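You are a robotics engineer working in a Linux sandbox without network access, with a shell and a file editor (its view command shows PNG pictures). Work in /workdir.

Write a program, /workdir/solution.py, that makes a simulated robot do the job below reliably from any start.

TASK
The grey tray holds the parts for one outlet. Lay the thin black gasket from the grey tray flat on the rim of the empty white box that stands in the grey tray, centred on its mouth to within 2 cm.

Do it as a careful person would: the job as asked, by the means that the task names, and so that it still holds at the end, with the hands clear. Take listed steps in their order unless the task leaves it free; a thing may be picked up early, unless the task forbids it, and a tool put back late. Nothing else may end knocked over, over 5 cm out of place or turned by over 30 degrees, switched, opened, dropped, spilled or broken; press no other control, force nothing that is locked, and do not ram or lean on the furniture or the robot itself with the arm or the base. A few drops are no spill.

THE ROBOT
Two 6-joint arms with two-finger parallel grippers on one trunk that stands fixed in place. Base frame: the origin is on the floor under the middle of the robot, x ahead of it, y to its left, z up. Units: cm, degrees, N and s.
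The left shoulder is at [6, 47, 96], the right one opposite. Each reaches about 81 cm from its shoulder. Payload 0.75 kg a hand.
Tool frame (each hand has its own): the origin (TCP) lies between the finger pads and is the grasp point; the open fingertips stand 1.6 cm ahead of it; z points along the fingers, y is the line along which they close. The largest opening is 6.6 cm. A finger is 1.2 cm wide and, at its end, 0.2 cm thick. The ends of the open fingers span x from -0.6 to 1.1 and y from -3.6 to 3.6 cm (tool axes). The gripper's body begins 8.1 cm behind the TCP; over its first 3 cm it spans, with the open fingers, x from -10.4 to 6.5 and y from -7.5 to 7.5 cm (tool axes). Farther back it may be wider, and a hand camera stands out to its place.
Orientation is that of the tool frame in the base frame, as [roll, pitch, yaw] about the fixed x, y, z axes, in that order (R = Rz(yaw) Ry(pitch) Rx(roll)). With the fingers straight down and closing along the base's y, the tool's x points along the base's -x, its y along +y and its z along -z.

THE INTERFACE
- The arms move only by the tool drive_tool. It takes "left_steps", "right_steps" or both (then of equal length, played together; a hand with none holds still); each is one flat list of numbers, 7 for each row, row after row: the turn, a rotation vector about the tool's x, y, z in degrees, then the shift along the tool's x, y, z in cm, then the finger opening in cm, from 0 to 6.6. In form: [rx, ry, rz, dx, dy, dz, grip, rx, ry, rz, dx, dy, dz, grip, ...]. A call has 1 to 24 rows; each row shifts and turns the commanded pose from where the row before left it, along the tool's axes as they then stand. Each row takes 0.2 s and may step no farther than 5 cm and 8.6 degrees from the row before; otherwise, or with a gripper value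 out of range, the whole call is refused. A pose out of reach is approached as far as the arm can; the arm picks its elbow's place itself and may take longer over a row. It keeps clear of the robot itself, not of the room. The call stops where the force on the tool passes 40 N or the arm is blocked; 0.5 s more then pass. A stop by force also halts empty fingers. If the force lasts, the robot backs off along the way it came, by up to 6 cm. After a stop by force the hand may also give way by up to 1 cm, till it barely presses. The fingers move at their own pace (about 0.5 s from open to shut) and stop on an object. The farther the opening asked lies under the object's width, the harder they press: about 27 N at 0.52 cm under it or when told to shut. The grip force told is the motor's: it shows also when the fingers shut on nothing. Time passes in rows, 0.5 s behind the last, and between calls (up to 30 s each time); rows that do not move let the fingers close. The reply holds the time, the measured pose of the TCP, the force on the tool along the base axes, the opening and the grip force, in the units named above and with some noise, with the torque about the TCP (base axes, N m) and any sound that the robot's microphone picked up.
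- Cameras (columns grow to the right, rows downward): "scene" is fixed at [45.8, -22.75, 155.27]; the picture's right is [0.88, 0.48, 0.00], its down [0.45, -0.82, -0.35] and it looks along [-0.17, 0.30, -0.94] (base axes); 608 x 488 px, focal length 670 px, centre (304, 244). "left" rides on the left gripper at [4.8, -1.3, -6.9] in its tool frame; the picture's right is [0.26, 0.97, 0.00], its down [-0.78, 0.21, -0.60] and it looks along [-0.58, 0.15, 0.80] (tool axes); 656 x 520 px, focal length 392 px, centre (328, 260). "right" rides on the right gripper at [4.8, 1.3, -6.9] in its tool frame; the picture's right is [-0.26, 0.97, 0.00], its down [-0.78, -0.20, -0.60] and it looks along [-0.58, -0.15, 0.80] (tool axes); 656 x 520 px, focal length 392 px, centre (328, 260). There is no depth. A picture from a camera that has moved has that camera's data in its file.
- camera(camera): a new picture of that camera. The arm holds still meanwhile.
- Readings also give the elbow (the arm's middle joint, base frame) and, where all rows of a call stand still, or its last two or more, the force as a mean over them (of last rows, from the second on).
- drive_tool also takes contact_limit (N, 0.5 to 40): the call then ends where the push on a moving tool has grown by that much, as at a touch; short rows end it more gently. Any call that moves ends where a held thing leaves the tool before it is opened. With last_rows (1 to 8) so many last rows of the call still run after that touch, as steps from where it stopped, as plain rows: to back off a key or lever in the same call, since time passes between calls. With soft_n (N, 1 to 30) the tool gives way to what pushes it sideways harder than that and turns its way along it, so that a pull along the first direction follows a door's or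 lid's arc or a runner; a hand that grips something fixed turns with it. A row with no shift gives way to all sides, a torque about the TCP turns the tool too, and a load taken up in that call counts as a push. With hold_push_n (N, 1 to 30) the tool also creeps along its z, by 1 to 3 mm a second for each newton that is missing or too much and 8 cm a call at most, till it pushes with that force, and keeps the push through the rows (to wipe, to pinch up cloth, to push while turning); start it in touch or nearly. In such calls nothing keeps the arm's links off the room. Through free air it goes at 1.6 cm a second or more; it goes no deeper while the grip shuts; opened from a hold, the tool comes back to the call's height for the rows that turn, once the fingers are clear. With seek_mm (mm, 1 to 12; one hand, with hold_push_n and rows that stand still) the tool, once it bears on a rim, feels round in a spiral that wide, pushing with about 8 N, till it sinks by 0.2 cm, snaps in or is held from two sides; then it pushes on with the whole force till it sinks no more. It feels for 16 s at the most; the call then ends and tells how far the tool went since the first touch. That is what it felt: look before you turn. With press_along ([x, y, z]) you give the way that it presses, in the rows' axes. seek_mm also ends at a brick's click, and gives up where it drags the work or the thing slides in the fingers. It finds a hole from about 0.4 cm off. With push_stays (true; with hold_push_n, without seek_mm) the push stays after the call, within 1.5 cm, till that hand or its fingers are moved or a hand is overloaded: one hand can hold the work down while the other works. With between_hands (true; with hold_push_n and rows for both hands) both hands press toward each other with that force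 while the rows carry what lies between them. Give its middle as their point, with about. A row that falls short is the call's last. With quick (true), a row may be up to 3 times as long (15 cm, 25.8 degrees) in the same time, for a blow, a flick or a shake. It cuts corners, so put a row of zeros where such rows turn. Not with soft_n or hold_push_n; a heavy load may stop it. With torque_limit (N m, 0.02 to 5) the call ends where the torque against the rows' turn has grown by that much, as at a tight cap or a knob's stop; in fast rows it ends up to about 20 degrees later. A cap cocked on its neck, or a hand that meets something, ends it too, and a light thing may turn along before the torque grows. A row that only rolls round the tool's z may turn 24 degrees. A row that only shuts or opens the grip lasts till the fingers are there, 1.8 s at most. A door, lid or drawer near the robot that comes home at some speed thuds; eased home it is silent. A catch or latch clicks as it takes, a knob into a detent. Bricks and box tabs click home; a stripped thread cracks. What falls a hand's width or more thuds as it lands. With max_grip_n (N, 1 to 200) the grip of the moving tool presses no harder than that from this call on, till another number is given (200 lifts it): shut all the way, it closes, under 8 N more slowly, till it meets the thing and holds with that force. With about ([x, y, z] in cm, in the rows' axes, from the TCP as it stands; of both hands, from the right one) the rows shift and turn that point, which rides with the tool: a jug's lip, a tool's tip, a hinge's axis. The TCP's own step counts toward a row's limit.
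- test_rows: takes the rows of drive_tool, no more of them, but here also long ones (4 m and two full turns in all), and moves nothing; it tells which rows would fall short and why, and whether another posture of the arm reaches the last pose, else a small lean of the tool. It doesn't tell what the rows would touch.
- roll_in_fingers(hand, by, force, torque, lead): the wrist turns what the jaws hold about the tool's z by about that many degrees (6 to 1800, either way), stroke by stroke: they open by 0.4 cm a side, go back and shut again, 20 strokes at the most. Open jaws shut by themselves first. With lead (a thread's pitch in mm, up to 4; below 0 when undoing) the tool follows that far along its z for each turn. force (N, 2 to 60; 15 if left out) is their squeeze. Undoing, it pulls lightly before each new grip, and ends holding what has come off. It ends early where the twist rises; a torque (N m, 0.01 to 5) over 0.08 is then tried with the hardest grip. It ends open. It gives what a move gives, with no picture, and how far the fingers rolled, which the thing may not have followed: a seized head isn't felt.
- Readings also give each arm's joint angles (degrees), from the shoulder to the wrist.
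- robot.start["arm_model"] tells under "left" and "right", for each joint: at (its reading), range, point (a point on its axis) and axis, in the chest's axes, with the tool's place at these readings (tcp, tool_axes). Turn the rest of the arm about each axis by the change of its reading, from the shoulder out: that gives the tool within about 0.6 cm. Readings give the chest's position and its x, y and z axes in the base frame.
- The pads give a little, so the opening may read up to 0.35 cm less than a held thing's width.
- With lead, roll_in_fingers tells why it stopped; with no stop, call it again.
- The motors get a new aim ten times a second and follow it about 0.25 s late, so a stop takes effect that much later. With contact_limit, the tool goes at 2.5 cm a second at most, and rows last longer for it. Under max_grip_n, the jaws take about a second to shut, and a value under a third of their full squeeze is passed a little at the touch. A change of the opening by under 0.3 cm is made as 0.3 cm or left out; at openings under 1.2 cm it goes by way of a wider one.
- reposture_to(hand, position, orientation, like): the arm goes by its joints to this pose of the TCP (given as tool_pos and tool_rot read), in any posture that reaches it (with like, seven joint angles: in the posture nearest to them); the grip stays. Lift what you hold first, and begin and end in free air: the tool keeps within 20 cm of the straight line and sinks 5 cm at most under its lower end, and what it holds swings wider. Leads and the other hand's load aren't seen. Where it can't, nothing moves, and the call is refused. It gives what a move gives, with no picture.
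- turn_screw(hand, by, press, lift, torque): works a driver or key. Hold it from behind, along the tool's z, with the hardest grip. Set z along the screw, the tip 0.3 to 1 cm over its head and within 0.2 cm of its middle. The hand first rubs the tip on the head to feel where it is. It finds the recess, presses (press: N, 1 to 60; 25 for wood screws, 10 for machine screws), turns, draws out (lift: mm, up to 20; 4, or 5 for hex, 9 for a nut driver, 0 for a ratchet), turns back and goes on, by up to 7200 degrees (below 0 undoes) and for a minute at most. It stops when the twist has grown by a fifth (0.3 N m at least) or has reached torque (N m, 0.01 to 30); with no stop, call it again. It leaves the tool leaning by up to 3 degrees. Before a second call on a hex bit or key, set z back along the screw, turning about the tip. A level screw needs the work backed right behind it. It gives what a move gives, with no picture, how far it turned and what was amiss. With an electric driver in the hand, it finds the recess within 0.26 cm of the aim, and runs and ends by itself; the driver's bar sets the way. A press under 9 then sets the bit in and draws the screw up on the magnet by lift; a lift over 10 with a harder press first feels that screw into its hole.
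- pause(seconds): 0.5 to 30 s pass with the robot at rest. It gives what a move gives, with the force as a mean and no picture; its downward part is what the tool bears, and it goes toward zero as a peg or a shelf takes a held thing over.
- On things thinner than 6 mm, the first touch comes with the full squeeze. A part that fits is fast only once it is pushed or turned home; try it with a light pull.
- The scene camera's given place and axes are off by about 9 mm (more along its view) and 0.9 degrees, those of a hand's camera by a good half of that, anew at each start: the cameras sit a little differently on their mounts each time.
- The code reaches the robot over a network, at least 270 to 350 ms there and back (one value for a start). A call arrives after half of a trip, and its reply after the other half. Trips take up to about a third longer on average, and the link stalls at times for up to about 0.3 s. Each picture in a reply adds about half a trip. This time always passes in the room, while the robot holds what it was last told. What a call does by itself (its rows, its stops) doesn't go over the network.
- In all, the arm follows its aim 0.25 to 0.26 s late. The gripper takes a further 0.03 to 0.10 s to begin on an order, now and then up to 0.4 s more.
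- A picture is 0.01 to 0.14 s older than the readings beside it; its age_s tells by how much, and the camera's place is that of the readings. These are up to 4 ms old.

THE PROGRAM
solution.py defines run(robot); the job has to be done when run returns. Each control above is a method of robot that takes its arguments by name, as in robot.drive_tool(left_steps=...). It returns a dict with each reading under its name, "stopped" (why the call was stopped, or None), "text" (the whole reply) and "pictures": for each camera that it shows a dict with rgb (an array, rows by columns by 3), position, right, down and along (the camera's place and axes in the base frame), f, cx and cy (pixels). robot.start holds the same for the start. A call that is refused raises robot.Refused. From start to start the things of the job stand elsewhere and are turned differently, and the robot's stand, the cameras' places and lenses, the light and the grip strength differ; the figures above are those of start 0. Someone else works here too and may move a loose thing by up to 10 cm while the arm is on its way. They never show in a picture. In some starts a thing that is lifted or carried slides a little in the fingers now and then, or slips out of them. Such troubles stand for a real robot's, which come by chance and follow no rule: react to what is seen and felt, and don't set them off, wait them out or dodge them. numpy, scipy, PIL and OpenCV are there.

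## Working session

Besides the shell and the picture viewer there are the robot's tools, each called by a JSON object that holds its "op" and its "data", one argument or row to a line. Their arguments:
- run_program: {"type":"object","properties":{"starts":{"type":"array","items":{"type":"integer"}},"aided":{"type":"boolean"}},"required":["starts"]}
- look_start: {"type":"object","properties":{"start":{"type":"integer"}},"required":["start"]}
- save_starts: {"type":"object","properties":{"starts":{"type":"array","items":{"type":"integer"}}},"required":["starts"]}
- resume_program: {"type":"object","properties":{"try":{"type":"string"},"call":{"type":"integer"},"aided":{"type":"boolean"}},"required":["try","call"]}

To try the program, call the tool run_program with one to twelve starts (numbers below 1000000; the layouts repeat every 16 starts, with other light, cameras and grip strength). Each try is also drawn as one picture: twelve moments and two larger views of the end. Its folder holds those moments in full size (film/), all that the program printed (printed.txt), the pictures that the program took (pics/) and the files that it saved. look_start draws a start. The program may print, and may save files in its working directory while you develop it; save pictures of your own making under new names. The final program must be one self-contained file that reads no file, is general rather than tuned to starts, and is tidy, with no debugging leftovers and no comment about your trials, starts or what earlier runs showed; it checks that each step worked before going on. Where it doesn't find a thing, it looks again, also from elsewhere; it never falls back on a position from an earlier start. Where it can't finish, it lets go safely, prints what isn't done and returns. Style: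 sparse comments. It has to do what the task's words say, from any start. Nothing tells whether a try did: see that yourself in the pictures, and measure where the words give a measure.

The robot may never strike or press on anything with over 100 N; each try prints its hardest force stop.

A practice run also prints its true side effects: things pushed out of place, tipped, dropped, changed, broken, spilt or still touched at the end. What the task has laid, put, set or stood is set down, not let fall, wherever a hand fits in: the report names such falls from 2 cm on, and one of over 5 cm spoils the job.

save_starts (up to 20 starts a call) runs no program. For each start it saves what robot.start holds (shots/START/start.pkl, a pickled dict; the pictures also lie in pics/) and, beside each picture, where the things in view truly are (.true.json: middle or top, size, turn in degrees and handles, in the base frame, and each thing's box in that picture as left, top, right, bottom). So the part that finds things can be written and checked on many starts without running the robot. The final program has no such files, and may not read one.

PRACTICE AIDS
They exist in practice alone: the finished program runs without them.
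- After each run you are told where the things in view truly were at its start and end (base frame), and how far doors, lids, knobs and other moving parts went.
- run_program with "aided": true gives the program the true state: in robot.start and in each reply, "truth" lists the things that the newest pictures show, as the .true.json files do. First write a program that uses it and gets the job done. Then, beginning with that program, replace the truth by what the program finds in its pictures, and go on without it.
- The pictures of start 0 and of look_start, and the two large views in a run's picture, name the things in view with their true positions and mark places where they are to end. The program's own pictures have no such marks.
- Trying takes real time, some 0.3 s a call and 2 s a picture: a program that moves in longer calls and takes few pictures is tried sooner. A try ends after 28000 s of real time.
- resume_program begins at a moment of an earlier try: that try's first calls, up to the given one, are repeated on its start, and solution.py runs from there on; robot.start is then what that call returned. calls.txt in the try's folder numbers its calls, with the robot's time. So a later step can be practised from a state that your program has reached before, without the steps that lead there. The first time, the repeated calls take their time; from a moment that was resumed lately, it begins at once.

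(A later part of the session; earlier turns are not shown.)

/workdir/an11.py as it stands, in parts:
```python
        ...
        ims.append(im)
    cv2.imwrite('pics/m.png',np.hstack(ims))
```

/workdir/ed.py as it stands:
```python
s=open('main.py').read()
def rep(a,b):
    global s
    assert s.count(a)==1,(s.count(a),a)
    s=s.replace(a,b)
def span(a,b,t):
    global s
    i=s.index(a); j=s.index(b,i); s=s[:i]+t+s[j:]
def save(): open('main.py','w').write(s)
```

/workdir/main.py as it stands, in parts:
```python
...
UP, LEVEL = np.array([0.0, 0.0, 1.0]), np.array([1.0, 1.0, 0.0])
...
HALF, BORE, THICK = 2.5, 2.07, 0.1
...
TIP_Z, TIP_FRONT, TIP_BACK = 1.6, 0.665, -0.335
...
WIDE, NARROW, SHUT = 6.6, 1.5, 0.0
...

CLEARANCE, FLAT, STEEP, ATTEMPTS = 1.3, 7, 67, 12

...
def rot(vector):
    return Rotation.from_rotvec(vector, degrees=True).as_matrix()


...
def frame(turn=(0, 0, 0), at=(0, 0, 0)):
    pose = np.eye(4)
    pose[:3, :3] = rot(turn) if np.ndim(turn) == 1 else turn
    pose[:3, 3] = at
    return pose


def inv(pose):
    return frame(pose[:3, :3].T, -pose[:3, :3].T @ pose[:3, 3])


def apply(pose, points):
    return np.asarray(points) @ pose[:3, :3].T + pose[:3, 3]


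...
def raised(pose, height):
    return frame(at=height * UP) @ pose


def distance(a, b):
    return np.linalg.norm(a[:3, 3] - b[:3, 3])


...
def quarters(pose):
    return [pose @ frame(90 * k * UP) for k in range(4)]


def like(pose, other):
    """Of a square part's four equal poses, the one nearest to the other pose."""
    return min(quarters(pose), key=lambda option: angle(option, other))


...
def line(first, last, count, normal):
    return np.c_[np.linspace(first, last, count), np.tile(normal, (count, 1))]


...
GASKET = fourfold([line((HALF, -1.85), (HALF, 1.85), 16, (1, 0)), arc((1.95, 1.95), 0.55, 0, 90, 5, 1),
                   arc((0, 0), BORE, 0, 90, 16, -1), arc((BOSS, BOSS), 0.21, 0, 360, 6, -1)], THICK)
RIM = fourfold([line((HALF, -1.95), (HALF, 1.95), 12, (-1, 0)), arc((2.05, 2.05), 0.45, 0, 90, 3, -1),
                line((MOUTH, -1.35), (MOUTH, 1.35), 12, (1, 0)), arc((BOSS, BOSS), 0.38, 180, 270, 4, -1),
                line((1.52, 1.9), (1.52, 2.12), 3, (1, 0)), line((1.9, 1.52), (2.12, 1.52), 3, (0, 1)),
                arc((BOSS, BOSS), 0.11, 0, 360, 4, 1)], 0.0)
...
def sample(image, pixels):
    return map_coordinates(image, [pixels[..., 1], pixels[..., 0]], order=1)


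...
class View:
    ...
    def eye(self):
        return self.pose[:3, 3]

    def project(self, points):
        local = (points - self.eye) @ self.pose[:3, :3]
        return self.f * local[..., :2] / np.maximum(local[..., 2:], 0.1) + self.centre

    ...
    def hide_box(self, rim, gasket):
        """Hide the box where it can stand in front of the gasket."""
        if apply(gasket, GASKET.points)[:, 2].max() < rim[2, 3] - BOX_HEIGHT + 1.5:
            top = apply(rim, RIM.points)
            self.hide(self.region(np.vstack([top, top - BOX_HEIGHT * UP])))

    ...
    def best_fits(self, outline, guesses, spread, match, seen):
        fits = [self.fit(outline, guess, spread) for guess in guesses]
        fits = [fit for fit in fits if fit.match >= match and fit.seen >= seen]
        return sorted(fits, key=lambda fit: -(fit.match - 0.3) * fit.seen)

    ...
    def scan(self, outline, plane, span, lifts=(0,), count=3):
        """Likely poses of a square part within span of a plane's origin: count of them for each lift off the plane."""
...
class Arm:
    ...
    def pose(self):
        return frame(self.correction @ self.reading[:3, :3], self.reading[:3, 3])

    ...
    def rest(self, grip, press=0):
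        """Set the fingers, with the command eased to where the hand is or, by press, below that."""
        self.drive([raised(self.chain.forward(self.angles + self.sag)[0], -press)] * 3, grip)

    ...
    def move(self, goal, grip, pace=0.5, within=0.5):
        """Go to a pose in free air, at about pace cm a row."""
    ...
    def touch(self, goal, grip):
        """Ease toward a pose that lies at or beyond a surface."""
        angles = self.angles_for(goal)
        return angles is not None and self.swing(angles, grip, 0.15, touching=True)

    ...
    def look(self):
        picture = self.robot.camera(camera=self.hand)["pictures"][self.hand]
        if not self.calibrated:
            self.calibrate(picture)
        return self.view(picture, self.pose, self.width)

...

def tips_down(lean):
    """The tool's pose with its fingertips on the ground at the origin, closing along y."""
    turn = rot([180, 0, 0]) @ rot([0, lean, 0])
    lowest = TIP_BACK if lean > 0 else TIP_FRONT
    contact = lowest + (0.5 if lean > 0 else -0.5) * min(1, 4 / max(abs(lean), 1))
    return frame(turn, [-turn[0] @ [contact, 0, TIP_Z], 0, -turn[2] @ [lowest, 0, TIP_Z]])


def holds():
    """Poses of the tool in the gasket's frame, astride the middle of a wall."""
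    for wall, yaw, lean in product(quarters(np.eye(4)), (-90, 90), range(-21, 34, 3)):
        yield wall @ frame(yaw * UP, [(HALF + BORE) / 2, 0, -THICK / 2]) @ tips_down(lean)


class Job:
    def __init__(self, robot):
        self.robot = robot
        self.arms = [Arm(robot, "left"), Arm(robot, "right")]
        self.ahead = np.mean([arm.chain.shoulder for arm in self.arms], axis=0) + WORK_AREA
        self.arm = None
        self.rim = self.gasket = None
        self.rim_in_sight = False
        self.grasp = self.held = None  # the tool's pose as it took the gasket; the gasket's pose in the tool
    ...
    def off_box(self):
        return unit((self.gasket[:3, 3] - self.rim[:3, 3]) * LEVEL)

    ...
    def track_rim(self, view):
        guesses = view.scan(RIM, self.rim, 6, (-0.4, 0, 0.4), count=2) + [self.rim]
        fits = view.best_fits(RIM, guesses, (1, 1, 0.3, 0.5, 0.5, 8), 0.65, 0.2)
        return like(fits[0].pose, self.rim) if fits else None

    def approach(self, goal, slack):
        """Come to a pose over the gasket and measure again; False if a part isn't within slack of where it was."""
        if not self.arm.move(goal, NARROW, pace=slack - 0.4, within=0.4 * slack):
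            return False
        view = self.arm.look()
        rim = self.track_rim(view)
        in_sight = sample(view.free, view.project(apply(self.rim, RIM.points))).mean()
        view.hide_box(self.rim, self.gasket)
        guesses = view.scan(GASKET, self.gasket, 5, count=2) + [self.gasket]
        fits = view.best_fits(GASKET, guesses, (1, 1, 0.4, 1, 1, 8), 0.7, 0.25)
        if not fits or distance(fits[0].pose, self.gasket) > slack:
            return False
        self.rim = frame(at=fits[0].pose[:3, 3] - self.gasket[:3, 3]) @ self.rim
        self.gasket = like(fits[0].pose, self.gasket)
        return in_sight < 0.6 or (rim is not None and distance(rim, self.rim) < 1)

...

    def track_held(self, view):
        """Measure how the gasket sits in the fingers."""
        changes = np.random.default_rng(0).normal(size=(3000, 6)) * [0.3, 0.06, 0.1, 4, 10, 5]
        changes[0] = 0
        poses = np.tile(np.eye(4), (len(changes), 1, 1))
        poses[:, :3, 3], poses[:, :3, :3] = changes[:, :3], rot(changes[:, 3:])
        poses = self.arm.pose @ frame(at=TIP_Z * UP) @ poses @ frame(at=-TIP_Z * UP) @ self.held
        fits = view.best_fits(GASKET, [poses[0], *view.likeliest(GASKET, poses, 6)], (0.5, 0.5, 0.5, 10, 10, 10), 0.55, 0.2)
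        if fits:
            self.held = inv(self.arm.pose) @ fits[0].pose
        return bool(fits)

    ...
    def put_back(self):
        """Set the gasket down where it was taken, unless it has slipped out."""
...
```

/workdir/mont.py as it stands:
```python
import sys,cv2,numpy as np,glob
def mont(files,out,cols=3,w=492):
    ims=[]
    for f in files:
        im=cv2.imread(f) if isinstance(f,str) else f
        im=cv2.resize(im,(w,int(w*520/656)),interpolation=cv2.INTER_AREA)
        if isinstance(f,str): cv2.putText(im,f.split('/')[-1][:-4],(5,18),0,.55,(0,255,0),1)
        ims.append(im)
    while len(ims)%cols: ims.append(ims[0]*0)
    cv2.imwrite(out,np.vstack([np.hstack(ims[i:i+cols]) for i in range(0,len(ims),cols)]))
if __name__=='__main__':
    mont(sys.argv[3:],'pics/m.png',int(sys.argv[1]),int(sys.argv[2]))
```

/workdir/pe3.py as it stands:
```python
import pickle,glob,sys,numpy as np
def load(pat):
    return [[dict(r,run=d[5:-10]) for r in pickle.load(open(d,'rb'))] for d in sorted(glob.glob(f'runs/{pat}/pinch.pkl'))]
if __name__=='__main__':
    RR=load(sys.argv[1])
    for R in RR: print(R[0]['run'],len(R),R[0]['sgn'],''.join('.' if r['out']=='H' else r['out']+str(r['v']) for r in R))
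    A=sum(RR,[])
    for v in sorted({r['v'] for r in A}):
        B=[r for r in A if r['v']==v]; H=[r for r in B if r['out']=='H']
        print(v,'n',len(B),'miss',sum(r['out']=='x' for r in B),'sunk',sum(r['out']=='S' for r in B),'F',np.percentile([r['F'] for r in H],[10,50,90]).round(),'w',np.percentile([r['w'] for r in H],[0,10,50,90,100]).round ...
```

{"op": "run_program", "data": {
  "starts": [5,6,13,20,24,28],
  "aided": true
}}

```text
start 5: the program ran to its end; ended at 2106 s after 1033 calls; force stops 0; side effects: none; picture: runs/012_start5/film.png
truly, at the start (base frame, cm): gasket middle [42.7, -10.6, 78.4], turned -96.0 degrees; socket box rim top [43.6, -4.4, 82.5], turned 159.0 degrees; socket lid middle [42.4, -17.8, 81.8], turned to -0.0 degrees (shut 0.0, open 115.0); lidded socket middle [42.6, -17.8, 80.1], turned -90.0 degrees; screw middle [34.3, -14.9, 78.5], turned 88.0 degrees; cable gland middle [35.1, -2.8, 79.2], turned 125.0 degrees; screw middle [36.5, -11.6, 78.5], turned -2.0 degrees; grey parts tray middle [39.0, -10.6, 78.7], turned -90.0 degrees; screw middle [34.5, -10.5, 78.5], turned -87.0 degrees; socket box middle [43.6, -4.4, 80.4], turned 159.0 degrees; screw middle [35.5, -9.3, 78.5], turned 158.0 degrees; cross-head screwdriver middle [57.0, 13.4, 79.2], turned -96.0 degrees; parts scale middle [62.5, -56.5, 78.9], turned -90.0 degrees; socket lid middle [76.4, -33.5, 83.5], turned to -0.0 degrees (shut 0.0, open 115.0); socket lid middle [76.4, -24.0, 83.5], turned to -0.0 degrees (shut 0.0, open 115.0); gasket middle [76.5, -33.5, 82.3], turned -90.0 degrees
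truly, at the end (base frame, cm): gasket middle [44.2, -10.1, 78.4], turned -97.0 degrees; socket box rim top [41.8, -2.9, 82.5], turned 160.0 degrees; socket lid middle [39.9, -17.2, 81.8], turned to -0.0 degrees (shut 0.0, open 115.0); grey parts tray middle [40.1, -9.8, 78.7], turned -97.0 degrees; socket box middle [41.8, -2.9, 80.4], turned 160.0 degrees; lidded socket middle [40.1, -17.3, 80.1], turned -96.0 degrees; screw middle [34.0, -9.3, 78.5], turned 145.0 degrees; screw middle [33.3, -8.2, 78.5], turned -101.0 degrees; screw middle [33.2, -8.9, 78.5], turned -90.0 degrees; screw middle [32.6, -13.0, 78.5], turned -71.0 degrees; cable gland middle [34.4, -1.5, 79.2], turned -169.0 degrees; cross-head screwdriver middle [57.0, 13.4, 79.2], turned -96.0 degrees; socket with one screw standing middle [60.0, 29.5, 80.5], turned -100.0 degrees; gasket carton front flap middle [67.8, 7.3, 85.8], turned to 8.0 degrees (shut -90.0, open 8.0); lidded socket middle [59.9, 27.9, 80.5], turned -105.0 degrees; gasket carton right flap middle [71.5, 0.1, 85.5], turned to 0.0 degrees (shut -90.0, open 0.0)
truly, parts that move: socket lid turns from 0 (shut) to 115 (open) degrees: -0 at the start, -0 to -0 on the way, -0 at the end; socket lid turns from 0 (shut) to 115 (open) degrees: -0 at the start, -0 to -0 on the way, -0 at the end; socket lid turns from 0 (shut) to 115 (open) degrees: -0 at the start, -0 to -0 on the way, -0 at the end; socket lid turns from 0 (shut) to 115 (open) degrees: -0 at the start, -0 to -0 on the way, -0 at the end; gland carton front flap turns from -90 (shut) to 11 (open) degrees: 11 at the start, 11 to 11 on the way, 11 at the end; socket carton front flap turns from -90 (shut) to 54 (open) degrees: 54 at the start, 54 to 54 on the way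, 54 at the end; socket lid turns from 0 (shut) to 115 (open) degrees: -0 at the start, -0 to -0 on the way, -0 at the end; gasket carton right flap turns from -90 (shut) to 0 (open) degrees: 0 at the start, 0 to 0 on the way, 0 at the end
Done: the gasket lies flat on the rim of the box.

start 6: the program ran to its end; ended at 267 s after 123 calls; force stops 0; side effects: none; picture: runs/012_start6/film.png
truly, at the start (base frame, cm): gasket middle [42.7, -10.6, 78.4], turned -96.0 degrees; socket box rim top [40.5, -3.5, 82.5], turned -180.0 degrees; socket lid middle [42.4, -17.8, 81.8], turned to -0.0 degrees (shut 0.0, open 115.0); lidded socket middle [42.6, -17.8, 80.1], turned -90.0 degrees; grey parts tray middle [39.0, -10.6, 78.7], turned -90.0 degrees; cable gland middle [35.1, -2.8, 79.2], turned 125.0 degrees; socket box middle [40.5, -3.5, 80.4], turned -180.0 degrees; cross-head screwdriver middle [57.0, 13.4, 79.2], turned -96.0 degrees; parts scale tare button middle [53.9, -62.0, 79.9], slid to -0.0 (shut 0.0, open 0.2); screw middle [74.6, -25.9, 82.6], turned -90.0 degrees; parts scale middle [62.5, -56.5, 78.9], turned -90.0 degrees; screw middle [74.6, -22.1, 82.6], turned -90.0 degrees; socket lid middle [76.4, -33.5, 83.5], turned to -0.0 degrees (shut 0.0, open 115.0); gasket carton front flap middle [67.8, 7.3, 85.8], turned to 8.0 degrees (shut -90.0, open 8.0); gasket middle [76.5, -33.5, 82.3], turned -90.0 degrees; cable gland middle [73.8, -42.5, 79.7], turned -90.0 degrees
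truly, at the end (base frame, cm): gasket middle [43.4, -9.8, 78.3], turned -94.0 degrees; socket box rim top [41.5, -2.4, 82.6], turned -179.0 degrees; socket lid middle [43.6, -16.7, 82.0], turned to -0.0 degrees (shut 0.0, open 115.0); grey parts tray middle [40.1, -9.5, 78.8], turned -89.0 degrees; lidded socket middle [43.9, -16.7, 80.3], turned -89.0 degrees; screw middle [36.0, -9.6, 78.6], turned 110.0 degrees; screw middle [35.6, -9.4, 78.6], turned -76.0 degrees; screw middle [35.7, -8.6, 78.6], turned -142.0 degrees; screw middle [35.5, -13.9, 78.6], turned 70.0 degrees; socket box middle [41.6, -2.4, 80.6], turned -179.0 degrees; cable gland middle [36.2, -1.8, 79.3], turned 71.0 degrees; cross-head screwdriver middle [57.0, 13.4, 79.2], turned -96.0 degrees; socket with one screw standing middle [60.0, 29.5, 80.5], turned -100.0 degrees; lidded socket middle [59.9, 27.9, 80.5], turned -105.0 degrees; gasket middle [59.9, 27.4, 80.5], turned -99.0 degrees; socket lid middle [60.1, 26.2, 80.5], turned to -0.0 degrees (shut 0.0, open 115.0)
truly, parts that move: socket lid turns from 0 (shut) to 115 (open) degrees: -0 at the start, -0 to -0 on the way, -0 at the end; parts scale tare button slides from 0 (shut) to 2 (open) mm: -0 at the start, -0 to -0 on the way, -0 at the end; socket lid turns from 0 (shut) to 115 (open) degrees: -0 at the start, -0 to -0 on the way, -0 at the end; gasket carton front flap turns from -90 (shut) to 8 (open) degrees: 8 at the start, 8 to 8 on the way, 8 at the end; socket lid turns from 0 (shut) to 115 (open) degrees: -0 at the start, -0 to -0 on the way, -0 at the end; screw carton front flap turns from -90 (shut) to 5 (open) degrees: 5 at the start, 5 to 5 on the way, 5 at the end; gland carton front flap turns from -90 (shut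) to 11 (open) degrees: 11 at the start, 11 to 11 on the way, 11 at the end; socket carton front flap turns from -90 (shut) to 54 (open) degrees: 54 at the start, 54 to 54 on the way, 54 at the end
Done: the gasket lies flat on the rim of the box.

start 13: the program ran to its end; ended at 60 s after 22 calls; force stops 0; side effects: none; picture: runs/012_start13/film.png
truly, at the start (base frame, cm): gasket middle [42.7, 9.4, 78.4], turned -96.0 degrees; socket box rim top [40.8, 18.5, 82.5], turned -89.0 degrees; socket lid middle [42.4, 2.2, 81.8], turned to -0.0 degrees (shut 0.0, open 115.0); lidded socket middle [42.6, 2.2, 80.1], turned -90.0 degrees; screw middle [34.3, 5.1, 78.5], turned 88.0 degrees; screw middle [36.5, 8.4, 78.5], turned -2.0 degrees; screw middle [34.5, 9.5, 78.5], turned -87.0 degrees; grey parts tray middle [39.0, 9.4, 78.7], turned -90.0 degrees; screw middle [35.5, 10.7, 78.5], turned 158.0 degrees; socket box middle [40.8, 18.5, 80.4], turned -89.0 degrees; cable gland middle [35.1, 17.2, 79.2], turned 125.0 degrees; cross-head screwdriver middle [57.0, 33.4, 79.2], turned -96.0 degrees; gasket carton front flap middle [67.8, 27.3, 85.8], turned to 8.0 degrees (shut -90.0, open 8.0); socket lid middle [60.1, 46.2, 80.5], turned to -0.0 degrees (shut 0.0, open 115.0); gasket middle [60.0, 47.4, 80.5], turned -99.0 degrees; lidded socket middle [59.9, 47.9, 80.5], turned -105.0 degrees
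truly, at the end (base frame, cm): gasket middle [43.1, 9.4, 78.3], turned -94.0 degrees; socket lid middle [42.9, 2.0, 82.0], turned to -0.0 degrees (shut 0.0, open 115.0); grey parts tray middle [39.7, 9.2, 78.8], turned -90.0 degrees; lidded socket middle [43.1, 2.0, 80.3], turned -90.0 degrees; screw middle [35.4, 9.1, 78.6], turned 111.0 degrees; screw middle [35.0, 9.3, 78.6], turned -77.0 degrees; screw middle [35.1, 10.2, 78.6], turned -147.0 degrees; socket box middle [41.1, 18.3, 80.6], turned -89.0 degrees; cable gland middle [35.8, 17.0, 79.3], turned 71.0 degrees; cross-head screwdriver middle [57.0, 33.4, 79.2], turned -96.0 degrees; parts scale tare button middle [53.9, -42.0, 79.9], slid to -0.0 (shut 0.0, open 0.2); parts scale middle [62.5, -36.5, 78.9], turned -90.0 degrees; gasket carton front flap middle [67.8, 27.3, 85.8], turned to 8.0 degrees (shut -90.0, open 8.0); gasket carton right flap middle [71.5, 20.1, 85.5], turned to 0.0 degrees (shut -90.0, open 0.0); bin for finished sockets middle [63.0, -55.5, 84.2], turned -90.0 degrees; gasket middle [72.6, 24.2, 78.6], turned -118.0 degrees
truly, parts that move: socket lid turns from 0 (shut) to 115 (open) degrees: -0 at the start, -0 to -0 on the way, -0 at the end; gasket carton front flap turns from -90 (shut) to 8 (open) degrees: 8 at the start, 8 to 8 on the way, 8 at the end; socket lid turns from 0 (shut) to 115 (open) degrees: -0 at the start, -0 to -0 on the way, -0 at the end; socket lid turns from 0 (shut) to 115 (open) degrees: -0 at the start, -0 to -0 on the way, -0 at the end; gasket carton right flap turns from -90 (shut) to 0 (open) degrees: 0 at the start, 0 to 0 on the way, 0 at the end; parts scale tare button slides from 0 (shut) to 2 (open) mm: -0 at the start, -0 to -0 on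 the way, -0 at the end
Done: the gasket lies flat on the rim of the box.

start 20: the program ran to its end; ended at 45 s after 16 calls; force stops 0; side effects: gasket doesn't lie flat; picture: runs/012_start20/film.png
truly, at the start (base frame, cm): gasket middle [47.7, -10.6, 78.4], turned -96.0 degrees; socket box rim top [46.2, -3.4, 82.5], turned 22.0 degrees; socket lid middle [47.4, -17.8, 81.8], turned to -0.0 degrees (shut 0.0, open 115.0); lidded socket middle [47.6, -17.8, 80.1], turned -90.0 degrees; screw middle [39.3, -14.9, 78.5], turned 88.0 degrees; screw middle [41.5, -11.6, 78.5], turned -2.0 degrees; screw middle [39.5, -10.5, 78.5], turned -87.0 degrees; grey parts tray middle [44.0, -10.6, 78.7], turned -90.0 degrees; screw middle [40.5, -9.3, 78.5], turned 158.0 degrees; cable gland middle [40.1, -2.8, 79.2], turned 125.0 degrees; socket box middle [46.2, -3.4, 80.4], turned 22.0 degrees; cross-head screwdriver middle [62.0, 13.4, 79.2], turned -96.0 degrees; socket lid middle [65.1, 26.2, 80.5], turned to -0.0 degrees (shut 0.0, open 115.0); gasket middle [65.0, 27.4, 80.5], turned -99.0 degrees; lidded socket middle [64.9, 27.9, 80.5], turned -105.0 degrees; gasket carton front flap middle [72.8, 7.3, 85.8], turned to 8.0 degrees (shut -90.0, open 8.0)
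truly, at the end (base frame, cm): gasket middle [48.2, -10.0, 78.6], turned -94.0 degrees; socket box rim top [46.1, -3.0, 82.7], turned 24.0 degrees; socket lid middle [47.8, -17.2, 82.1], turned to -0.0 degrees (shut 0.0, open 115.0); grey parts tray middle [44.4, -10.2, 78.9], turned -89.0 degrees; lidded socket middle [48.0, -17.2, 80.4], turned -89.0 degrees; socket box middle [46.1, -3.0, 80.6], turned 24.0 degrees; screw middle [39.9, -10.3, 78.6], turned 133.0 degrees; screw middle [39.3, -9.9, 78.6], turned 65.0 degrees; cable gland middle [40.4, -2.5, 79.3], turned 56.0 degrees; cross-head screwdriver middle [62.0, 13.4, 79.2], turned -96.0 degrees; gasket carton front flap middle [72.8, 7.3, 85.8], turned to 8.0 degrees (shut -90.0, open 8.0); gasket carton right flap middle [76.5, 0.1, 85.5], turned to 0.0 degrees (shut -90.0, open 0.0); socket with one screw standing middle [65.0, 29.5, 80.5], turned -100.0 degrees; lidded socket middle [64.9, 27.9, 80.5], turned -105.0 degrees; gasket middle [65.0, 27.4, 80.5], turned -99.0 degrees; socket lid middle [65.1, 26.2, 80.5], turned to -0.0 degrees (shut 0.0, open 115.0)
truly, parts that move: socket lid turns from 0 (shut) to 115 (open) degrees: -0 at the start, -0 to -0 on the way, -0 at the end; socket lid turns from 0 (shut) to 115 (open) degrees: -0 at the start, -0 to -0 on the way, -0 at the end; gasket carton front flap turns from -90 (shut) to 8 (open) degrees: 8 at the start, 8 to 8 on the way, 8 at the end; screw carton front flap turns from -90 (shut) to 5 (open) degrees: 5 at the start, 5 to 5 on the way, 5 at the end; socket lid turns from 0 (shut) to 115 (open) degrees: -0 at the start, -0 to -0 on the way, -0 at the end; gasket carton right flap turns from -90 (shut) to 0 (open) degrees: 0 at the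 start, 0 to 0 on the way, 0 at the end; socket lid turns from 0 (shut) to 115 (open) degrees: -0 at the start, -0 to -0 on the way, -0 at the end; socket lid turns from 0 (shut) to 115 (open) degrees: -0 at the start, -0 to -0 on the way, -0 at the end
Done: the gasket lies flat on the rim of the box.

start 24: the program crashed; ended at 106 s after 47 calls; force stops 0; side effects: none; picture: runs/012_start24/film.png
truly, at the start (base frame, cm): gasket middle [42.7, -0.6, 78.4], turned -96.0 degrees; socket box rim top [43.6, 6.2, 82.5], turned 88.0 degrees; socket lid middle [42.4, -7.8, 81.8], turned to -0.0 degrees (shut 0.0, open 115.0); cable gland middle [35.1, 7.2, 79.2], turned 125.0 degrees; socket box middle [43.6, 6.2, 80.4], turned 88.0 degrees; lidded socket middle [42.6, -7.8, 80.1], turned -90.0 degrees; screw middle [34.3, -4.9, 78.5], turned 88.0 degrees; screw middle [36.5, -1.6, 78.5], turned -2.0 degrees; screw middle [34.5, -0.5, 78.5], turned -87.0 degrees; screw middle [35.5, 0.7, 78.5], turned 158.0 degrees; grey parts tray middle [39.0, -0.6, 78.7], turned -90.0 degrees; cross-head screwdriver middle [57.0, 23.4, 79.2], turned -96.0 degrees; gasket carton front flap middle [67.8, 17.3, 85.8], turned to 8.0 degrees (shut -90.0, open 8.0); socket lid middle [60.1, 36.2, 80.5], turned to -0.0 degrees (shut 0.0, open 115.0); gasket middle [60.0, 37.4, 80.5], turned -99.0 degrees; lidded socket middle [59.9, 37.9, 80.5], turned -105.0 degrees
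truly, at the end (base frame, cm): gasket middle [42.7, -1.2, 78.4], turned -99.0 degrees; cable gland middle [35.3, 6.9, 79.2], turned 125.0 degrees; socket box middle [43.8, 5.9, 80.4], turned 88.0 degrees; screw middle [35.6, 0.3, 78.5], turned 163.0 degrees; grey parts tray middle [39.1, -0.9, 78.7], turned -90.0 degrees; screw middle [34.7, -0.8, 78.5], turned -86.0 degrees; screw middle [36.6, -1.9, 78.5], turned -15.0 degrees; screw middle [34.4, -5.2, 78.5], turned 86.0 degrees; socket lid middle [42.6, -8.1, 81.8], turned to -0.0 degrees (shut 0.0, open 115.0); lidded socket middle [42.8, -8.1, 80.1], turned -90.0 degrees; cross-head screwdriver middle [57.0, 23.4, 79.2], turned -96.0 degrees; parts scale tare button middle [53.9, -52.0, 79.9], slid to -0.0 (shut 0.0, open 0.2); gasket carton front flap middle [67.8, 17.3, 85.8], turned to 8.0 degrees (shut -90.0, open 8.0); parts scale middle [62.5, -46.5, 78.9], turned -90.0 degrees; gasket carton right flap middle [71.5, 10.1, 85.5], turned to 0.0 degrees (shut -90.0, open 0.0); gasket middle [72.6, 14.2, 78.6], turned -118.0 degrees
truly, parts that move: socket lid turns from 0 (shut) to 115 (open) degrees: -0 at the start, -0 to -0 on the way, -0 at the end; gasket carton front flap turns from -90 (shut) to 8 (open) degrees: 8 at the start, 8 to 8 on the way, 8 at the end; socket lid turns from 0 (shut) to 115 (open) degrees: -0 at the start, -0 to -0 on the way, -0 at the end; socket lid turns from 0 (shut) to 115 (open) degrees: -0 at the start, -0 to -0 on the way, -0 at the end; gasket carton right flap turns from -90 (shut) to 0 (open) degrees: 0 at the start, 0 to 0 on the way, 0 at the end; parts scale tare button slides from 0 (shut) to 2 (open) mm: -0 at the start, -0 to -0 on the way, -0 at the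 end
Traceback (most recent call last):
  File "solution.py", line 986, in run
    try: _run(_Proxy(robot))
         ~~~~^^^^^^^^^^^^^^^
  File "solution.py", line 920, in run
    job.work()
    ~~~~~~~~^^
  File "solution.py", line 1036, in _work
    a.swing(a.angles_for(raised(s.gasket@hold,.5)),grip,.3)
    ~~~~~~~^^^^^^^^^^^^^^^^^^^^^^^^^^^^^^^^^^^^^^^^^^^^^^^^
  File "solution.py", line 953, in f
    t=_tm.process_time(); r=o(s,*a,**k); _p(f'#{_N[0]} {n} ({_tm.process_time()-t:.1f}s)',fmt(s,a,k,r)); return r
                            ~^^^^^^^^^^
  File "solution.py", line 480, in swing
    travel = goal - self.angles
             ~~~~~^~~~~~~~~~~~~
TypeError: unsupported operand type(s) for -: 'NoneType' and 'float'

start 28: the program ran to its end; ended at 249 s after 129 calls; force stops 0; side effects: none; picture: runs/012_start28/film.png
truly, at the start (base frame, cm): gasket middle [42.7, 4.4, 78.4], turned -96.0 degrees; socket box rim top [41.1, 10.5, 82.5], turned -173.0 degrees; socket lid middle [42.4, -2.8, 81.8], turned to -0.0 degrees (shut 0.0, open 115.0); lidded socket middle [42.6, -2.8, 80.1], turned -90.0 degrees; screw middle [34.3, 0.1, 78.5], turned 88.0 degrees; screw middle [36.5, 3.4, 78.5], turned -2.0 degrees; screw middle [34.5, 4.5, 78.5], turned -87.0 degrees; grey parts tray middle [39.0, 4.4, 78.7], turned -90.0 degrees; screw middle [35.5, 5.7, 78.5], turned 158.0 degrees; socket box middle [41.1, 10.5, 80.4], turned -173.0 degrees; cable gland middle [35.1, 12.2, 79.2], turned 125.0 degrees; cross-head screwdriver middle [57.0, 28.4, 79.2], turned -96.0 degrees; socket lid middle [60.1, 41.2, 80.5], turned to -0.0 degrees (shut 0.0, open 115.0); gasket middle [60.0, 42.4, 80.5], turned -99.0 degrees; lidded socket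 middle [59.9, 42.9, 80.5], turned -105.0 degrees; socket with one screw standing middle [60.0, 44.5, 80.5], turned -100.0 degrees
truly, at the end (base frame, cm): gasket middle [42.9, 4.0, 78.4], turned -97.0 degrees; socket box rim top [41.9, 9.8, 82.5], turned -174.0 degrees; socket lid middle [43.1, -3.5, 81.8], turned to -0.0 degrees (shut 0.0, open 115.0); socket box middle [41.9, 9.8, 80.4], turned -174.0 degrees; grey parts tray middle [39.7, 3.6, 78.7], turned -90.0 degrees; screw middle [37.1, 2.7, 78.5], turned -6.0 degrees; screw middle [36.1, 4.9, 78.5], turned 114.0 degrees; lidded socket middle [43.3, -3.5, 80.1], turned -90.0 degrees; screw middle [35.2, 3.8, 78.5], turned -81.0 degrees; screw middle [34.9, -0.6, 78.5], turned 86.0 degrees; cable gland middle [35.9, 11.5, 79.2], turned 124.0 degrees; cross-head screwdriver middle [57.0, 28.4, 79.2], turned -96.0 degrees; parts scale tare button middle [53.9, -47.0, 79.9], slid to -0.0 (shut 0.0, open 0.2); gasket carton front flap middle [67.8, 22.3, 85.8], turned to 8.0 degrees (shut -90.0, open 8.0); parts scale middle [62.5, -41.5, 78.9], turned -90.0 degrees; gasket carton middle [72.5, 21.6, 80.7], turned -98.0 degrees
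truly, parts that move: socket lid turns from 0 (shut) to 115 (open) degrees: -0 at the start, -0 to -0 on the way, -0 at the end; socket lid turns from 0 (shut) to 115 (open) degrees: -0 at the start, -0 to -0 on the way, -0 at the end; socket lid turns from 0 (shut) to 115 (open) degrees: -0 at the start, -0 to -0 on the way, -0 at the end; gasket carton front flap turns from -90 (shut) to 8 (open) degrees: 8 at the start, 8 to 8 on the way, 8 at the end; gland carton front flap turns from -90 (shut) to 11 (open) degrees: 11 at the start, 11 to 11 on the way, 11 at the end; gasket carton right flap turns from -90 (shut) to 0 (open) degrees: 0 at the start, 0 to 0 on the way, 0 at the end; socket box carton front flap turns from -90 (shut) to 58 (open) degrees: 58.5 at the start, 58.5 to 58.5 on the way, 58.5 at the end; socket lid turns from 0 (shut) to 115 (open) degrees: -0 at the start, -0 to -0 on the way, -0 at the end
Done: the gasket lies flat on the rim of the box.
```

```bash
cd /workdir && python pe3.py '012_*'; cat > pe4.py <<'E'
from pe3 import *
from main import *
def feats(r):
    rel=r['rel']
    if rel is None: return None
    ends=apply(rel,[[TIP_BACK,0,TIP_Z],[TIP_FRONT,0,TIP_Z]]); low=ends[ends[:,2].argmin()]
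    return dict(lean=np.degrees(np.arcsin(rel[2,0])),roll=np.degrees(np.arcsin(rel[2,1]))*np.sign(rel[1,1])*r['side'],x=low[0],xm=ends[:,0].mean(),y=low[1]*r['side'],z=low[2],yaw=np.degrees(np.arctan2(rel[1,0],rel[0,0])))
if __name__=='__main__':
  for R in load(sys.argv[1]):
    for i,r in enumerate(R):
        if r['out']!='H' or i==len(R)-1 or len(sys.argv)>2:
            f=feats(r); print(r['run'],i,'v',r['v'],r['out'],f and ' '.join(f'{k} {v:.2f}' for k,v in f.items()),f"dz {r['dz']:.2f} w0 {r['w0']} w {r['w']}",r['tray'].round(1),r['g'] and (r['g']['centre'][2],r['g']['tilt']))
E
python pe4.py '012_*'; tail -qn2 runs/012_start{6,13,28}/trace.txt | cut -c1-200;  grep -h "LOST\|BAD" runs/012_*/trace.txt | cut -c1-100
```

```text
012_start13 1 1 x0
012_start20 1 1 S0
012_start24 4 1 .x1x2.
012_start28 11 1 .........x3.
012_start5 90 1 .................x1.x3.x1.....x3.....x1.............x3.....x1...........x1..x0.........x2.x0........x1
012_start6 11 1 x0....x1....x2
0 n 29 miss 4 sunk 1 F [28. 28. 28.] w [0.25 0.29 0.29 0.3  0.3 ] tray [0.22 0.68]
1 n 27 miss 8 sunk 0 F [ 9. 10. 10.] w [0.32 0.32 0.34 0.34 0.47] tray [0.32 0.76]
2 n 32 miss 3 sunk 0 F [28. 28. 33.] w [0.38 0.39 0.41 0.46 0.47] tray [0.14 0.76]
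3 n 30 miss 4 sunk 0 F [11. 12. 15.] w [0.42 0.42 0.45 0.48 0.49] tray [0.14 0.28]
012_start13 0 v 0 x lean 17.59 roll 0.49 x 0.41 xm 0.89 y -0.07 z 0.03 yaw 0.07 dz 0.19 w0 0.0 w 0.0 [ 0.7 -0.2  0.1] (78.3, 5)
012_start20 0 v 0 S lean 18.34 roll 0.35 x 0.46 xm 0.93 y 0.16 z 0.04 yaw 0.20 dz 0.23 w0 0.0 w 0.0 [0.4 0.4 0.2] (78.6, 9)
012_start24 1 v 1 x lean 18.61 roll 0.17 x -0.04 xm 0.44 y 0.07 z 0.16 yaw -0.20 dz 0.04 w0 0.17 w 0.17 [ 0.  -0.1  0. ] (78.4, 0)
012_start24 2 v 2 x lean 1.67 roll 0.47 x -0.35 xm 0.15 y 0.31 z 0.33 yaw -0.12 dz 0.02 w0 0.0 w 0.0 [0. 0. 0.] (78.4, 0)
012_start24 3 v 3 H lean -2.29 roll 0.24 x 0.67 xm 0.17 y 0.03 z -0.03 yaw -0.38 dz 0.01 w0 0.48 w 0.48 [ 0.1 -0.1  0. ] (79.2, 2)
012_start28 9 v 3 x None dz 0.00 w0 0.19 w 0.19 [ 0.2 -0.1  0. ] (78.4, 0)
012_start28 10 v 2 H None dz 0.03 w0 0.39 w 0.39 [ 0.1 -0.1  0. ] (79.6, 3)
012_start5 17 v 1 x lean 17.72 roll 0.63 x -0.58 xm -0.10 y -0.13 z 0.09 yaw -0.20 dz 0.05 w0 0.04 w 0.13 [0.  0.1 0. ] (78.4, 0)
012_start5 19 v 3 x lean 0.07 roll 0.35 x -0.21 xm 0.29 y -0.38 z 0.09 yaw 0.10 dz 0.02 w0 0.21 w 0.21 [0.1 0.1 0. ] (78.4, 0)
012_start5 21 v 1 x lean 17.35 roll 1.05 x 0.35 xm 0.83 y -0.19 z 0.03 yaw -0.21 dz 0.07 w0 0.3 w 0.23 [0.6 0.2 0. ] (78.4, 0)
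012_start5 27 v 3 x lean -0.23 roll 0.31 x 0.68 xm 0.18 y -0.06 z 0.11 yaw -0.06 dz 0.03 w0 0.27 w 0.27 [0.1 0.2 0. ] (78.4, 0)
012_start5 33 v 1 x lean 17.84 roll 0.71 x 0.59 xm 1.06 y -0.19 z 0.03 yaw 0.25 dz 0.07 w0 0.25 w 0.13 [0.2 0.1 0. ] (78.4, 0)
012_start5 47 v 3 x lean 1.36 roll 0.28 x -0.23 xm 0.27 y -0.36 z 0.06 yaw -0.06 dz 0.03 w0 0.25 w 0.21 [0.  0.2 0. ] (78.4, 0)
012_start5 53 v 1 x lean 17.37 roll 0.91 x 0.43 xm 0.91 y -0.10 z 0.09 yaw -0.33 dz 0.10 w0 0.21 w 0.21 [0.1 0.2 0. ] (78.4, 0)
012_start5 65 v 1 x lean 17.69 roll 0.79 x 0.45 xm 0.92 y -0.08 z 0.04 yaw -0.10 dz 0.05 w0 0.4 w 0.21 [0.4 0.1 0. ] (78.4, 0)
012_start5 68 v 0 x lean 17.09 roll 1.18 x -0.63 xm -0.15 y 0.20 z 0.18 yaw -0.37 dz -0.02 w0 0.0 w 0.0 [0. 0. 0.] (78.4, 0)
012_start5 78 v 2 x lean 0.73 roll 0.42 x -0.32 xm 0.18 y 0.02 z 0.14 yaw -0.10 dz 0.03 w0 0.0 w 0.0 [0.1 0.2 0. ] (78.4, 0)
012_start5 80 v 0 x lean 17.29 roll 0.88 x 0.45 xm 0.93 y 0.03 z 0.05 yaw 0.06 dz 0.04 w0 0.29 w 0.0 [0.5 0.1 0. ] (78.4, 0)
012_start5 89 v 1 x lean 17.48 roll 0.46 x 0.53 xm 1.00 y -0.14 z 0.04 yaw 0.11 dz 0.02 w0 0.44 w 0.17 [0.3 0.1 0. ] (78.4, 0)
012_start6 0 v 0 x lean 18.23 roll 0.37 x 0.56 xm 1.03 y -0.00 z 0.01 yaw 0.18 dz 0.06 w0 0.0 w 0.0 [-0.1  0.2  0. ] (78.4, 0)
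012_start6 5 v 1 x lean 18.42 roll 0.06 x 0.54 xm 1.01 y 0.11 z 0.05 yaw 0.06 dz 0.11 w0 0.17 w 0.17 [0.1 0.1 0. ] (78.4, 0)
012_start6 10 v 2 x lean 2.27 roll 0.30 x -0.14 xm 0.36 y 0.01 z -0.02 yaw -0.18 dz 0.10 w0 0.0 w 0.0 [0.3 0.3 0.1] (78.3, 5)
LOST
#123 swing (0.0s) r t266.5 q[ 47  33  74   0  76 143] dq[ 0.16  0.06  0.06  0.01 -0.12  0.26] dp[-0.1   0.1  -0.08] F5 w1.51
LOST
#22 swing (0.0s) l t59.6 q[ 51  47  48  -9  98 -45] dq[-0.01  0.28 -0.85 -0.09  0.36 -0.12] dp[ 0.14 -0.12  0.16] F4 w1.5
LOST
#129 swing (0.0s) l t248.9 q[ 51  45  51  -2  85 -41] dq[ 0.07 -0.39  0.39 -0.01 -0.14 -0.03] dp[-0.09  0.01  0.17] F11 w1.48
LOST
LOST
LOST
```

```bash
cd /workdir && cat > pe5.py <<'E'
from pe4 import *
import cv2
A=[(r,feats(r)) for p in sys.argv[1:] for R in load(p) for r in R if r['rel'] is not None]
for r,f in A:
    f['w']=r['w']; f['dz']=r['dz']
    if r['out']=='x' and r['tray'][2]>.05: r['out']='S'
def panel(sel,kx,ky,xr,yr):
    im=np.full((400,500,3),255,'u1')
    P=lambda x,y:(int(40+440*(x-xr[0])/(xr[1]-xr[0])),int(370-350*(y-yr[0])/(yr[1]-yr[0])))
    for t in np.linspace(*xr,9): cv2.line(im,P(t,yr[0]),P(t,yr[1]),(220,)*3); cv2.putText(im,f'{t:.2g}',(P(t,0)[0]-12,390),0,.4,(0,0,0))
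    for t in np.linspace(*yr,7): cv2.line(im,P(xr[0],t),P(xr[1],t),(220,)*3); cv2.putText(im,f'{t:.2f}',(0,P(0,t)[1]),0,.4,(0,0,0))
    for r,f in A:
        if sel(r,f): cv2.circle(im,P(f[kx],f[ky]),4,{'H':(0,160,0),'x':(0,0,255),'S':(0,0,0)}[r['out']],-1 if r['F']>18 else 1,cv2.LINE_AA)
    cv2.putText(im,f'{kx} / {ky}',(200,14),0,.5,(0,0,0)); return im
L=lambda r,f:abs(f['lean'])>6; F=lambda r,f:not L(r,f)
cv2.imwrite('pics/m.png',np.vstack([np.hstack([panel(L,'x','z',(-.8,.8),(-.2,.4)),panel(L,'x','w',(-.8,.8),(0,.6)),panel(L,'y','roll',(-.4,.4),(-1.5,1.5))]),np.hstack([panel(F,'lean','z',(-4,4),(-.2,.4)),panel(F,'xm','lean',(-.4,.4),(-3,3)),panel(F,'y','roll',(-.4,.4),(-1.5,1.5))])]))
E
python pe5.py '012_*'
```

```text
(no output)
```

View /workdir/pics/m.png

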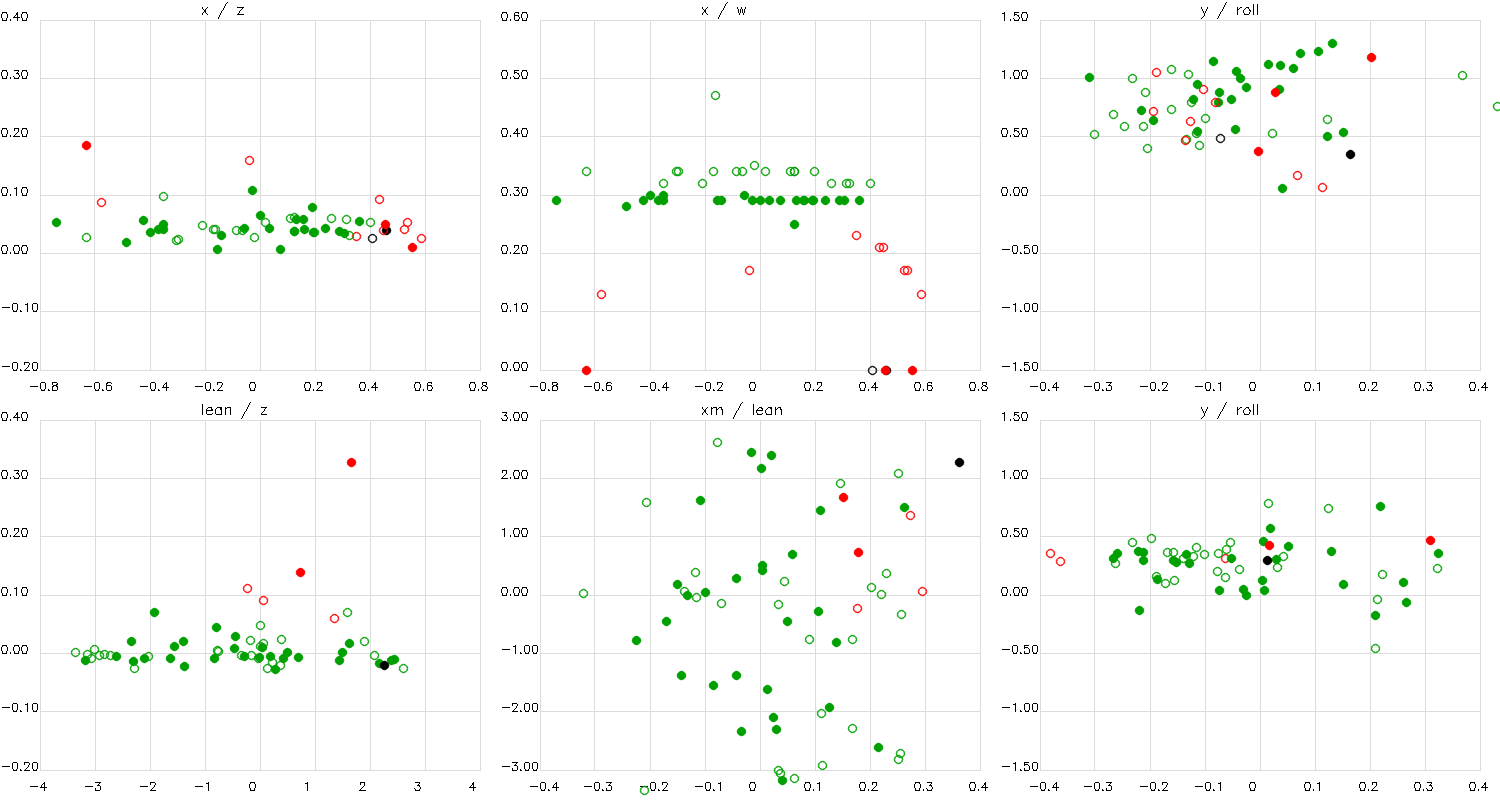

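```bash
cd /workdir && cp main.py main_v2.py && python - <<'E'
from ed import *
span("def tips_down(lean):","class Job:",'''def tips_down(lean):
    """The tool's pose with its fingertips on the ground at the origin, closing along y."""
    turn = rot([180, 0, 0]) @ rot([0, lean, 0])
    corner = turn @ [TIP_BACK if lean > 0 else TIP_FRONT, 0, TIP_Z]
    aside = (-1 if lean > 0 else 1) * (0.33 if lean else 0.5)  # so that the tips' raised ends meet no wider part
    return frame(turn, [aside, 0, 0] - corner)


def holds():
    """Poses of the tool in the gasket's frame, astride the middle of a wall."""
    for wall, yaw, lean in product(quarters(np.eye(4)), (-90, 90), LEANS):
        yield wall @ frame(yaw * UP, [(HALF + BORE) / 2, 0, -THICK / 2]) @ tips_down(lean)


''')
rep("CLEARANCE, FLAT,","LEANS = (*range(-21, -11, 3), 0, *range(12, 34, 3))\nCLEARANCE, FLAT,")
span("    def approach(self, goal, slack):","    def track_held(",'''    def track_gasket(self, view, slack):
        """Measure the lying gasket again; False if it isn't within slack of where it was."""
        view.hide_box(self.rim, self.gasket)
        guesses = view.scan(GASKET, self.gasket, 5, count=2) + [self.gasket]
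        fits = view.best_fits(GASKET, guesses, (1, 1, 0.4, 1, 1, 8), 0.7, 0.25)
        if not fits or distance(fits[0].pose, self.gasket) > slack:
            return False
        self.rim = frame(at=fits[0].pose[:3, 3] - self.gasket[:3, 3]) @ self.rim
        self.gasket = like(fits[0].pose, self.gasket)
        return True

    def approach(self, goal, slack):
        """Come to a pose over the gasket and see that both parts are still there."""
        if not self.arm.move(goal, NARROW, pace=slack - 0.4, within=0.4 * slack):
            return False
        view = self.arm.look()
        rim = self.track_rim(view)
        in_sight = sample(view.free, view.project(apply(self.rim, RIM.points))).mean()
        return self.track_gasket(view, slack) and (in_sight < 0.6 or (rim is not None and distance(rim, self.rim) < 1))

    def touch_down(self, hold, lead):
        """Lower the fingertips till the camera shows them as deep as the gasket's underside; how far aside they are."""
        tips, aim = [(TIP_BACK, 0, TIP_Z), (TIP_FRONT, 0, TIP_Z)], frame(at=lead) @ hold
        for depth in (0.55, 0.8, 1.1):
            if not (self.arm.touch(self.gasket @ raised(aim, -depth), NARROW) and self.track_gasket(self.arm.look(), 1.2)):
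                return None
            actual, wanted = apply(inv(self.gasket) @ self.arm.pose, tips), apply(hold, tips)
            aside = (actual - wanted).mean(axis=0) * LEVEL
            if actual[:, 2].min() - wanted[:, 2].min() < 0.035 + 0.13 * abs(hold[2, 0]) or np.hypot(*aside[:2]) > ASTRIDE:
                break
            aim = frame(at=aside) @ hold
        return aside

    def pick(self, hold):
        arm, lead = self.arm, np.zeros(3)
        near = self.gasket @ raised(hold, 1.5)
        if not self.approach(raised(near, max(self.rim[2, 3] + TIP_Z + 1.8 - near[2, 3], 1.5)), 1.7):
            return False
        for _ in range(4):
            aside = self.touch_down(hold, lead) if self.approach(self.gasket @ raised(hold, 1.5), 0.8) else None
            if aside is None:
                return False
            if np.hypot(*aside[:2]) > ASTRIDE:
                lead = lead - 0.6 * aside
                continue
            arm.rest(SHUT, press=0.45)
            self.grasp, self.held = arm.pose, inv(hold)
            if arm.holding and arm.move(frame(at=0.3 * self.off_box() + 1.2 * UP) @ arm.pose, SHUT, pace=0.2):
                if self.track_held(arm.look()):
                    return True
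            self.put_back()
        return False

''')
rep("CLEARANCE, FLAT, STEEP, ATTEMPTS = 1.3, 7, 67, 12","ASTRIDE, CLEARANCE, FLAT, STEEP, ATTEMPTS = 0.28, 1.3, 7, 67, 12")
save()
E
python - <<'E'
from main import *
for l in(-18,0,18):
    print(l,apply(tips_down(l),[(TIP_BACK,0,TIP_Z),(TIP_FRONT,0,TIP_Z)]).round(2).tolist())
import main_v2 as m
for l in(-18,0,18):
    print(l,apply(m.tips_down(l),[(TIP_BACK,0,TIP_Z),(TIP_FRONT,0,TIP_Z)]).round(2).tolist())
E
tail -n 22 runs/012_start28/trace.txt | cut -c1-170; python mont.py 3 520 $(ls runs/012_start28/ov*.jpg | tail -3)
```

```text
-18 [[-0.62, 0.0, 0.31], [0.33, 0.0, 0.0]]
0 [[-0.5, 0.0, 0.0], [0.5, 0.0, 0.0]]
18 [[-0.33, 0.0, 0.0], [0.62, 0.0, 0.31]]
-18 [[-0.85, -0.0, 0.31], [0.11, -0.0, 0.0]]
0 [[-0.5, -0.0, 0.0], [0.5, -0.0, 0.0]]
18 [[-0.11, -0.0, 0.0], [0.85, -0.0, 0.31]]
#114 track_held (0.2s) True held [0.16 2.25 1.45] n [-0.   -0.03 -1.  ]
#115 swing (0.0s) l t222.8 q[ 51  53  54   1  76 -43] dq[ 0.08 -0.24 -0.11 -0.08  0.28  0.05] dp[-0.03 -0.05  0.28] F8 w0.39
#117 swing (0.0s) l t226.7 q[ 51  53  53   1  77 -43] dq[-0.04  0.07  0.09  0.1  -0.12 -0.03] dp[-0.01  0.02 -0.12] F9 w1.48
  truth [('gasket', [42.9, 4.0, 78.4], -97.0, 0), ('socket box rim', [41.9, 9.8, 82.5], -174.0, None)]
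#118 best_fits (0.0s) GASKET 
#119 swing (0.0s) l t230.6 q[ 51  50  51   1  82 -43] dq[ 0.    0.2  -0.03  0.   -0.03 -0.1 ] dp[-0.01  0.01 -0.18] F3 w1.48
  truth [('gasket', [42.9, 4.0, 78.4], -97.0, 0), ('socket box rim', [41.9, 9.8, 82.5], -174.0, None)]
#120 best_fits (0.0s) GASKET [43.4   4.03 78.38]y-6.3t2.2 m0.88 s0.98
#121 swing (0.0s) l t234.3 q[ 51  51  56  -1  74 -41] dq[-0.06  0.27 -0.57  0.04  0.29  0.19] dp[ 0.11 -0.06  0.02] F19 w1.48
  truth [('gasket', [42.9, 4.0, 78.4], -97.0, 0), ('socket box rim', [41.9, 9.8, 82.5], -174.0, None)]
#122 best_fits (0.0s) GASKET 
#123 swing (0.0s) l t238.0 q[ 51  48  54  -1  79 -42] dq[ 0.04 -0.16  0.23 -0.07  0.01 -0.14] dp[-0.06  0.05  0.04] F2 w1.48
  truth [('gasket', [42.9, 4.0, 78.4], -97.0, 0), ('socket box rim', [41.9, 9.8, 82.5], -174.0, None)]
#124 best_fits (0.0s) GASKET [43.39  3.95 78.37]y-6.2t2.6 m0.87 s0.95
#125 swing (0.0s) l t241.9 q[ 51  50  57  -2  73 -41] dq[ 0.07 -0.1  -0.23 -0.16  0.14 -0.08] dp[ 0.05 -0.08  0.21] F9 w1.48
  truth [('gasket', [42.9, 4.0, 78.4], -97.0, 0), ('socket box rim', [41.9, 9.8, 82.5], -174.0, None)]
#126 best_fits (0.0s) GASKET 
#127 swing (0.0s) l t245.6 q[ 51  48  55  -2  78 -41] dq[ 0.05  0.02  0.33 -0.07 -0.27  0.17] dp[-0.06  0.03 -0.19] F8 w1.48
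  truth [('gasket', [42.9, 4.0, 78.4], -97.0, 0), ('socket box rim', [41.9, 9.8, 82.5], -174.0, None)]
#128 best_fits (0.0s) GASKET [43.37  3.93 78.37]y-6.3t2.5 m0.85 s0.96
LOST
#129 swing (0.0s) l t248.9 q[ 51  45  51  -2  85 -41] dq[ 0.07 -0.39  0.39 -0.01 -0.14 -0.03] dp[-0.09  0.01  0.17] F11 w1.48
```

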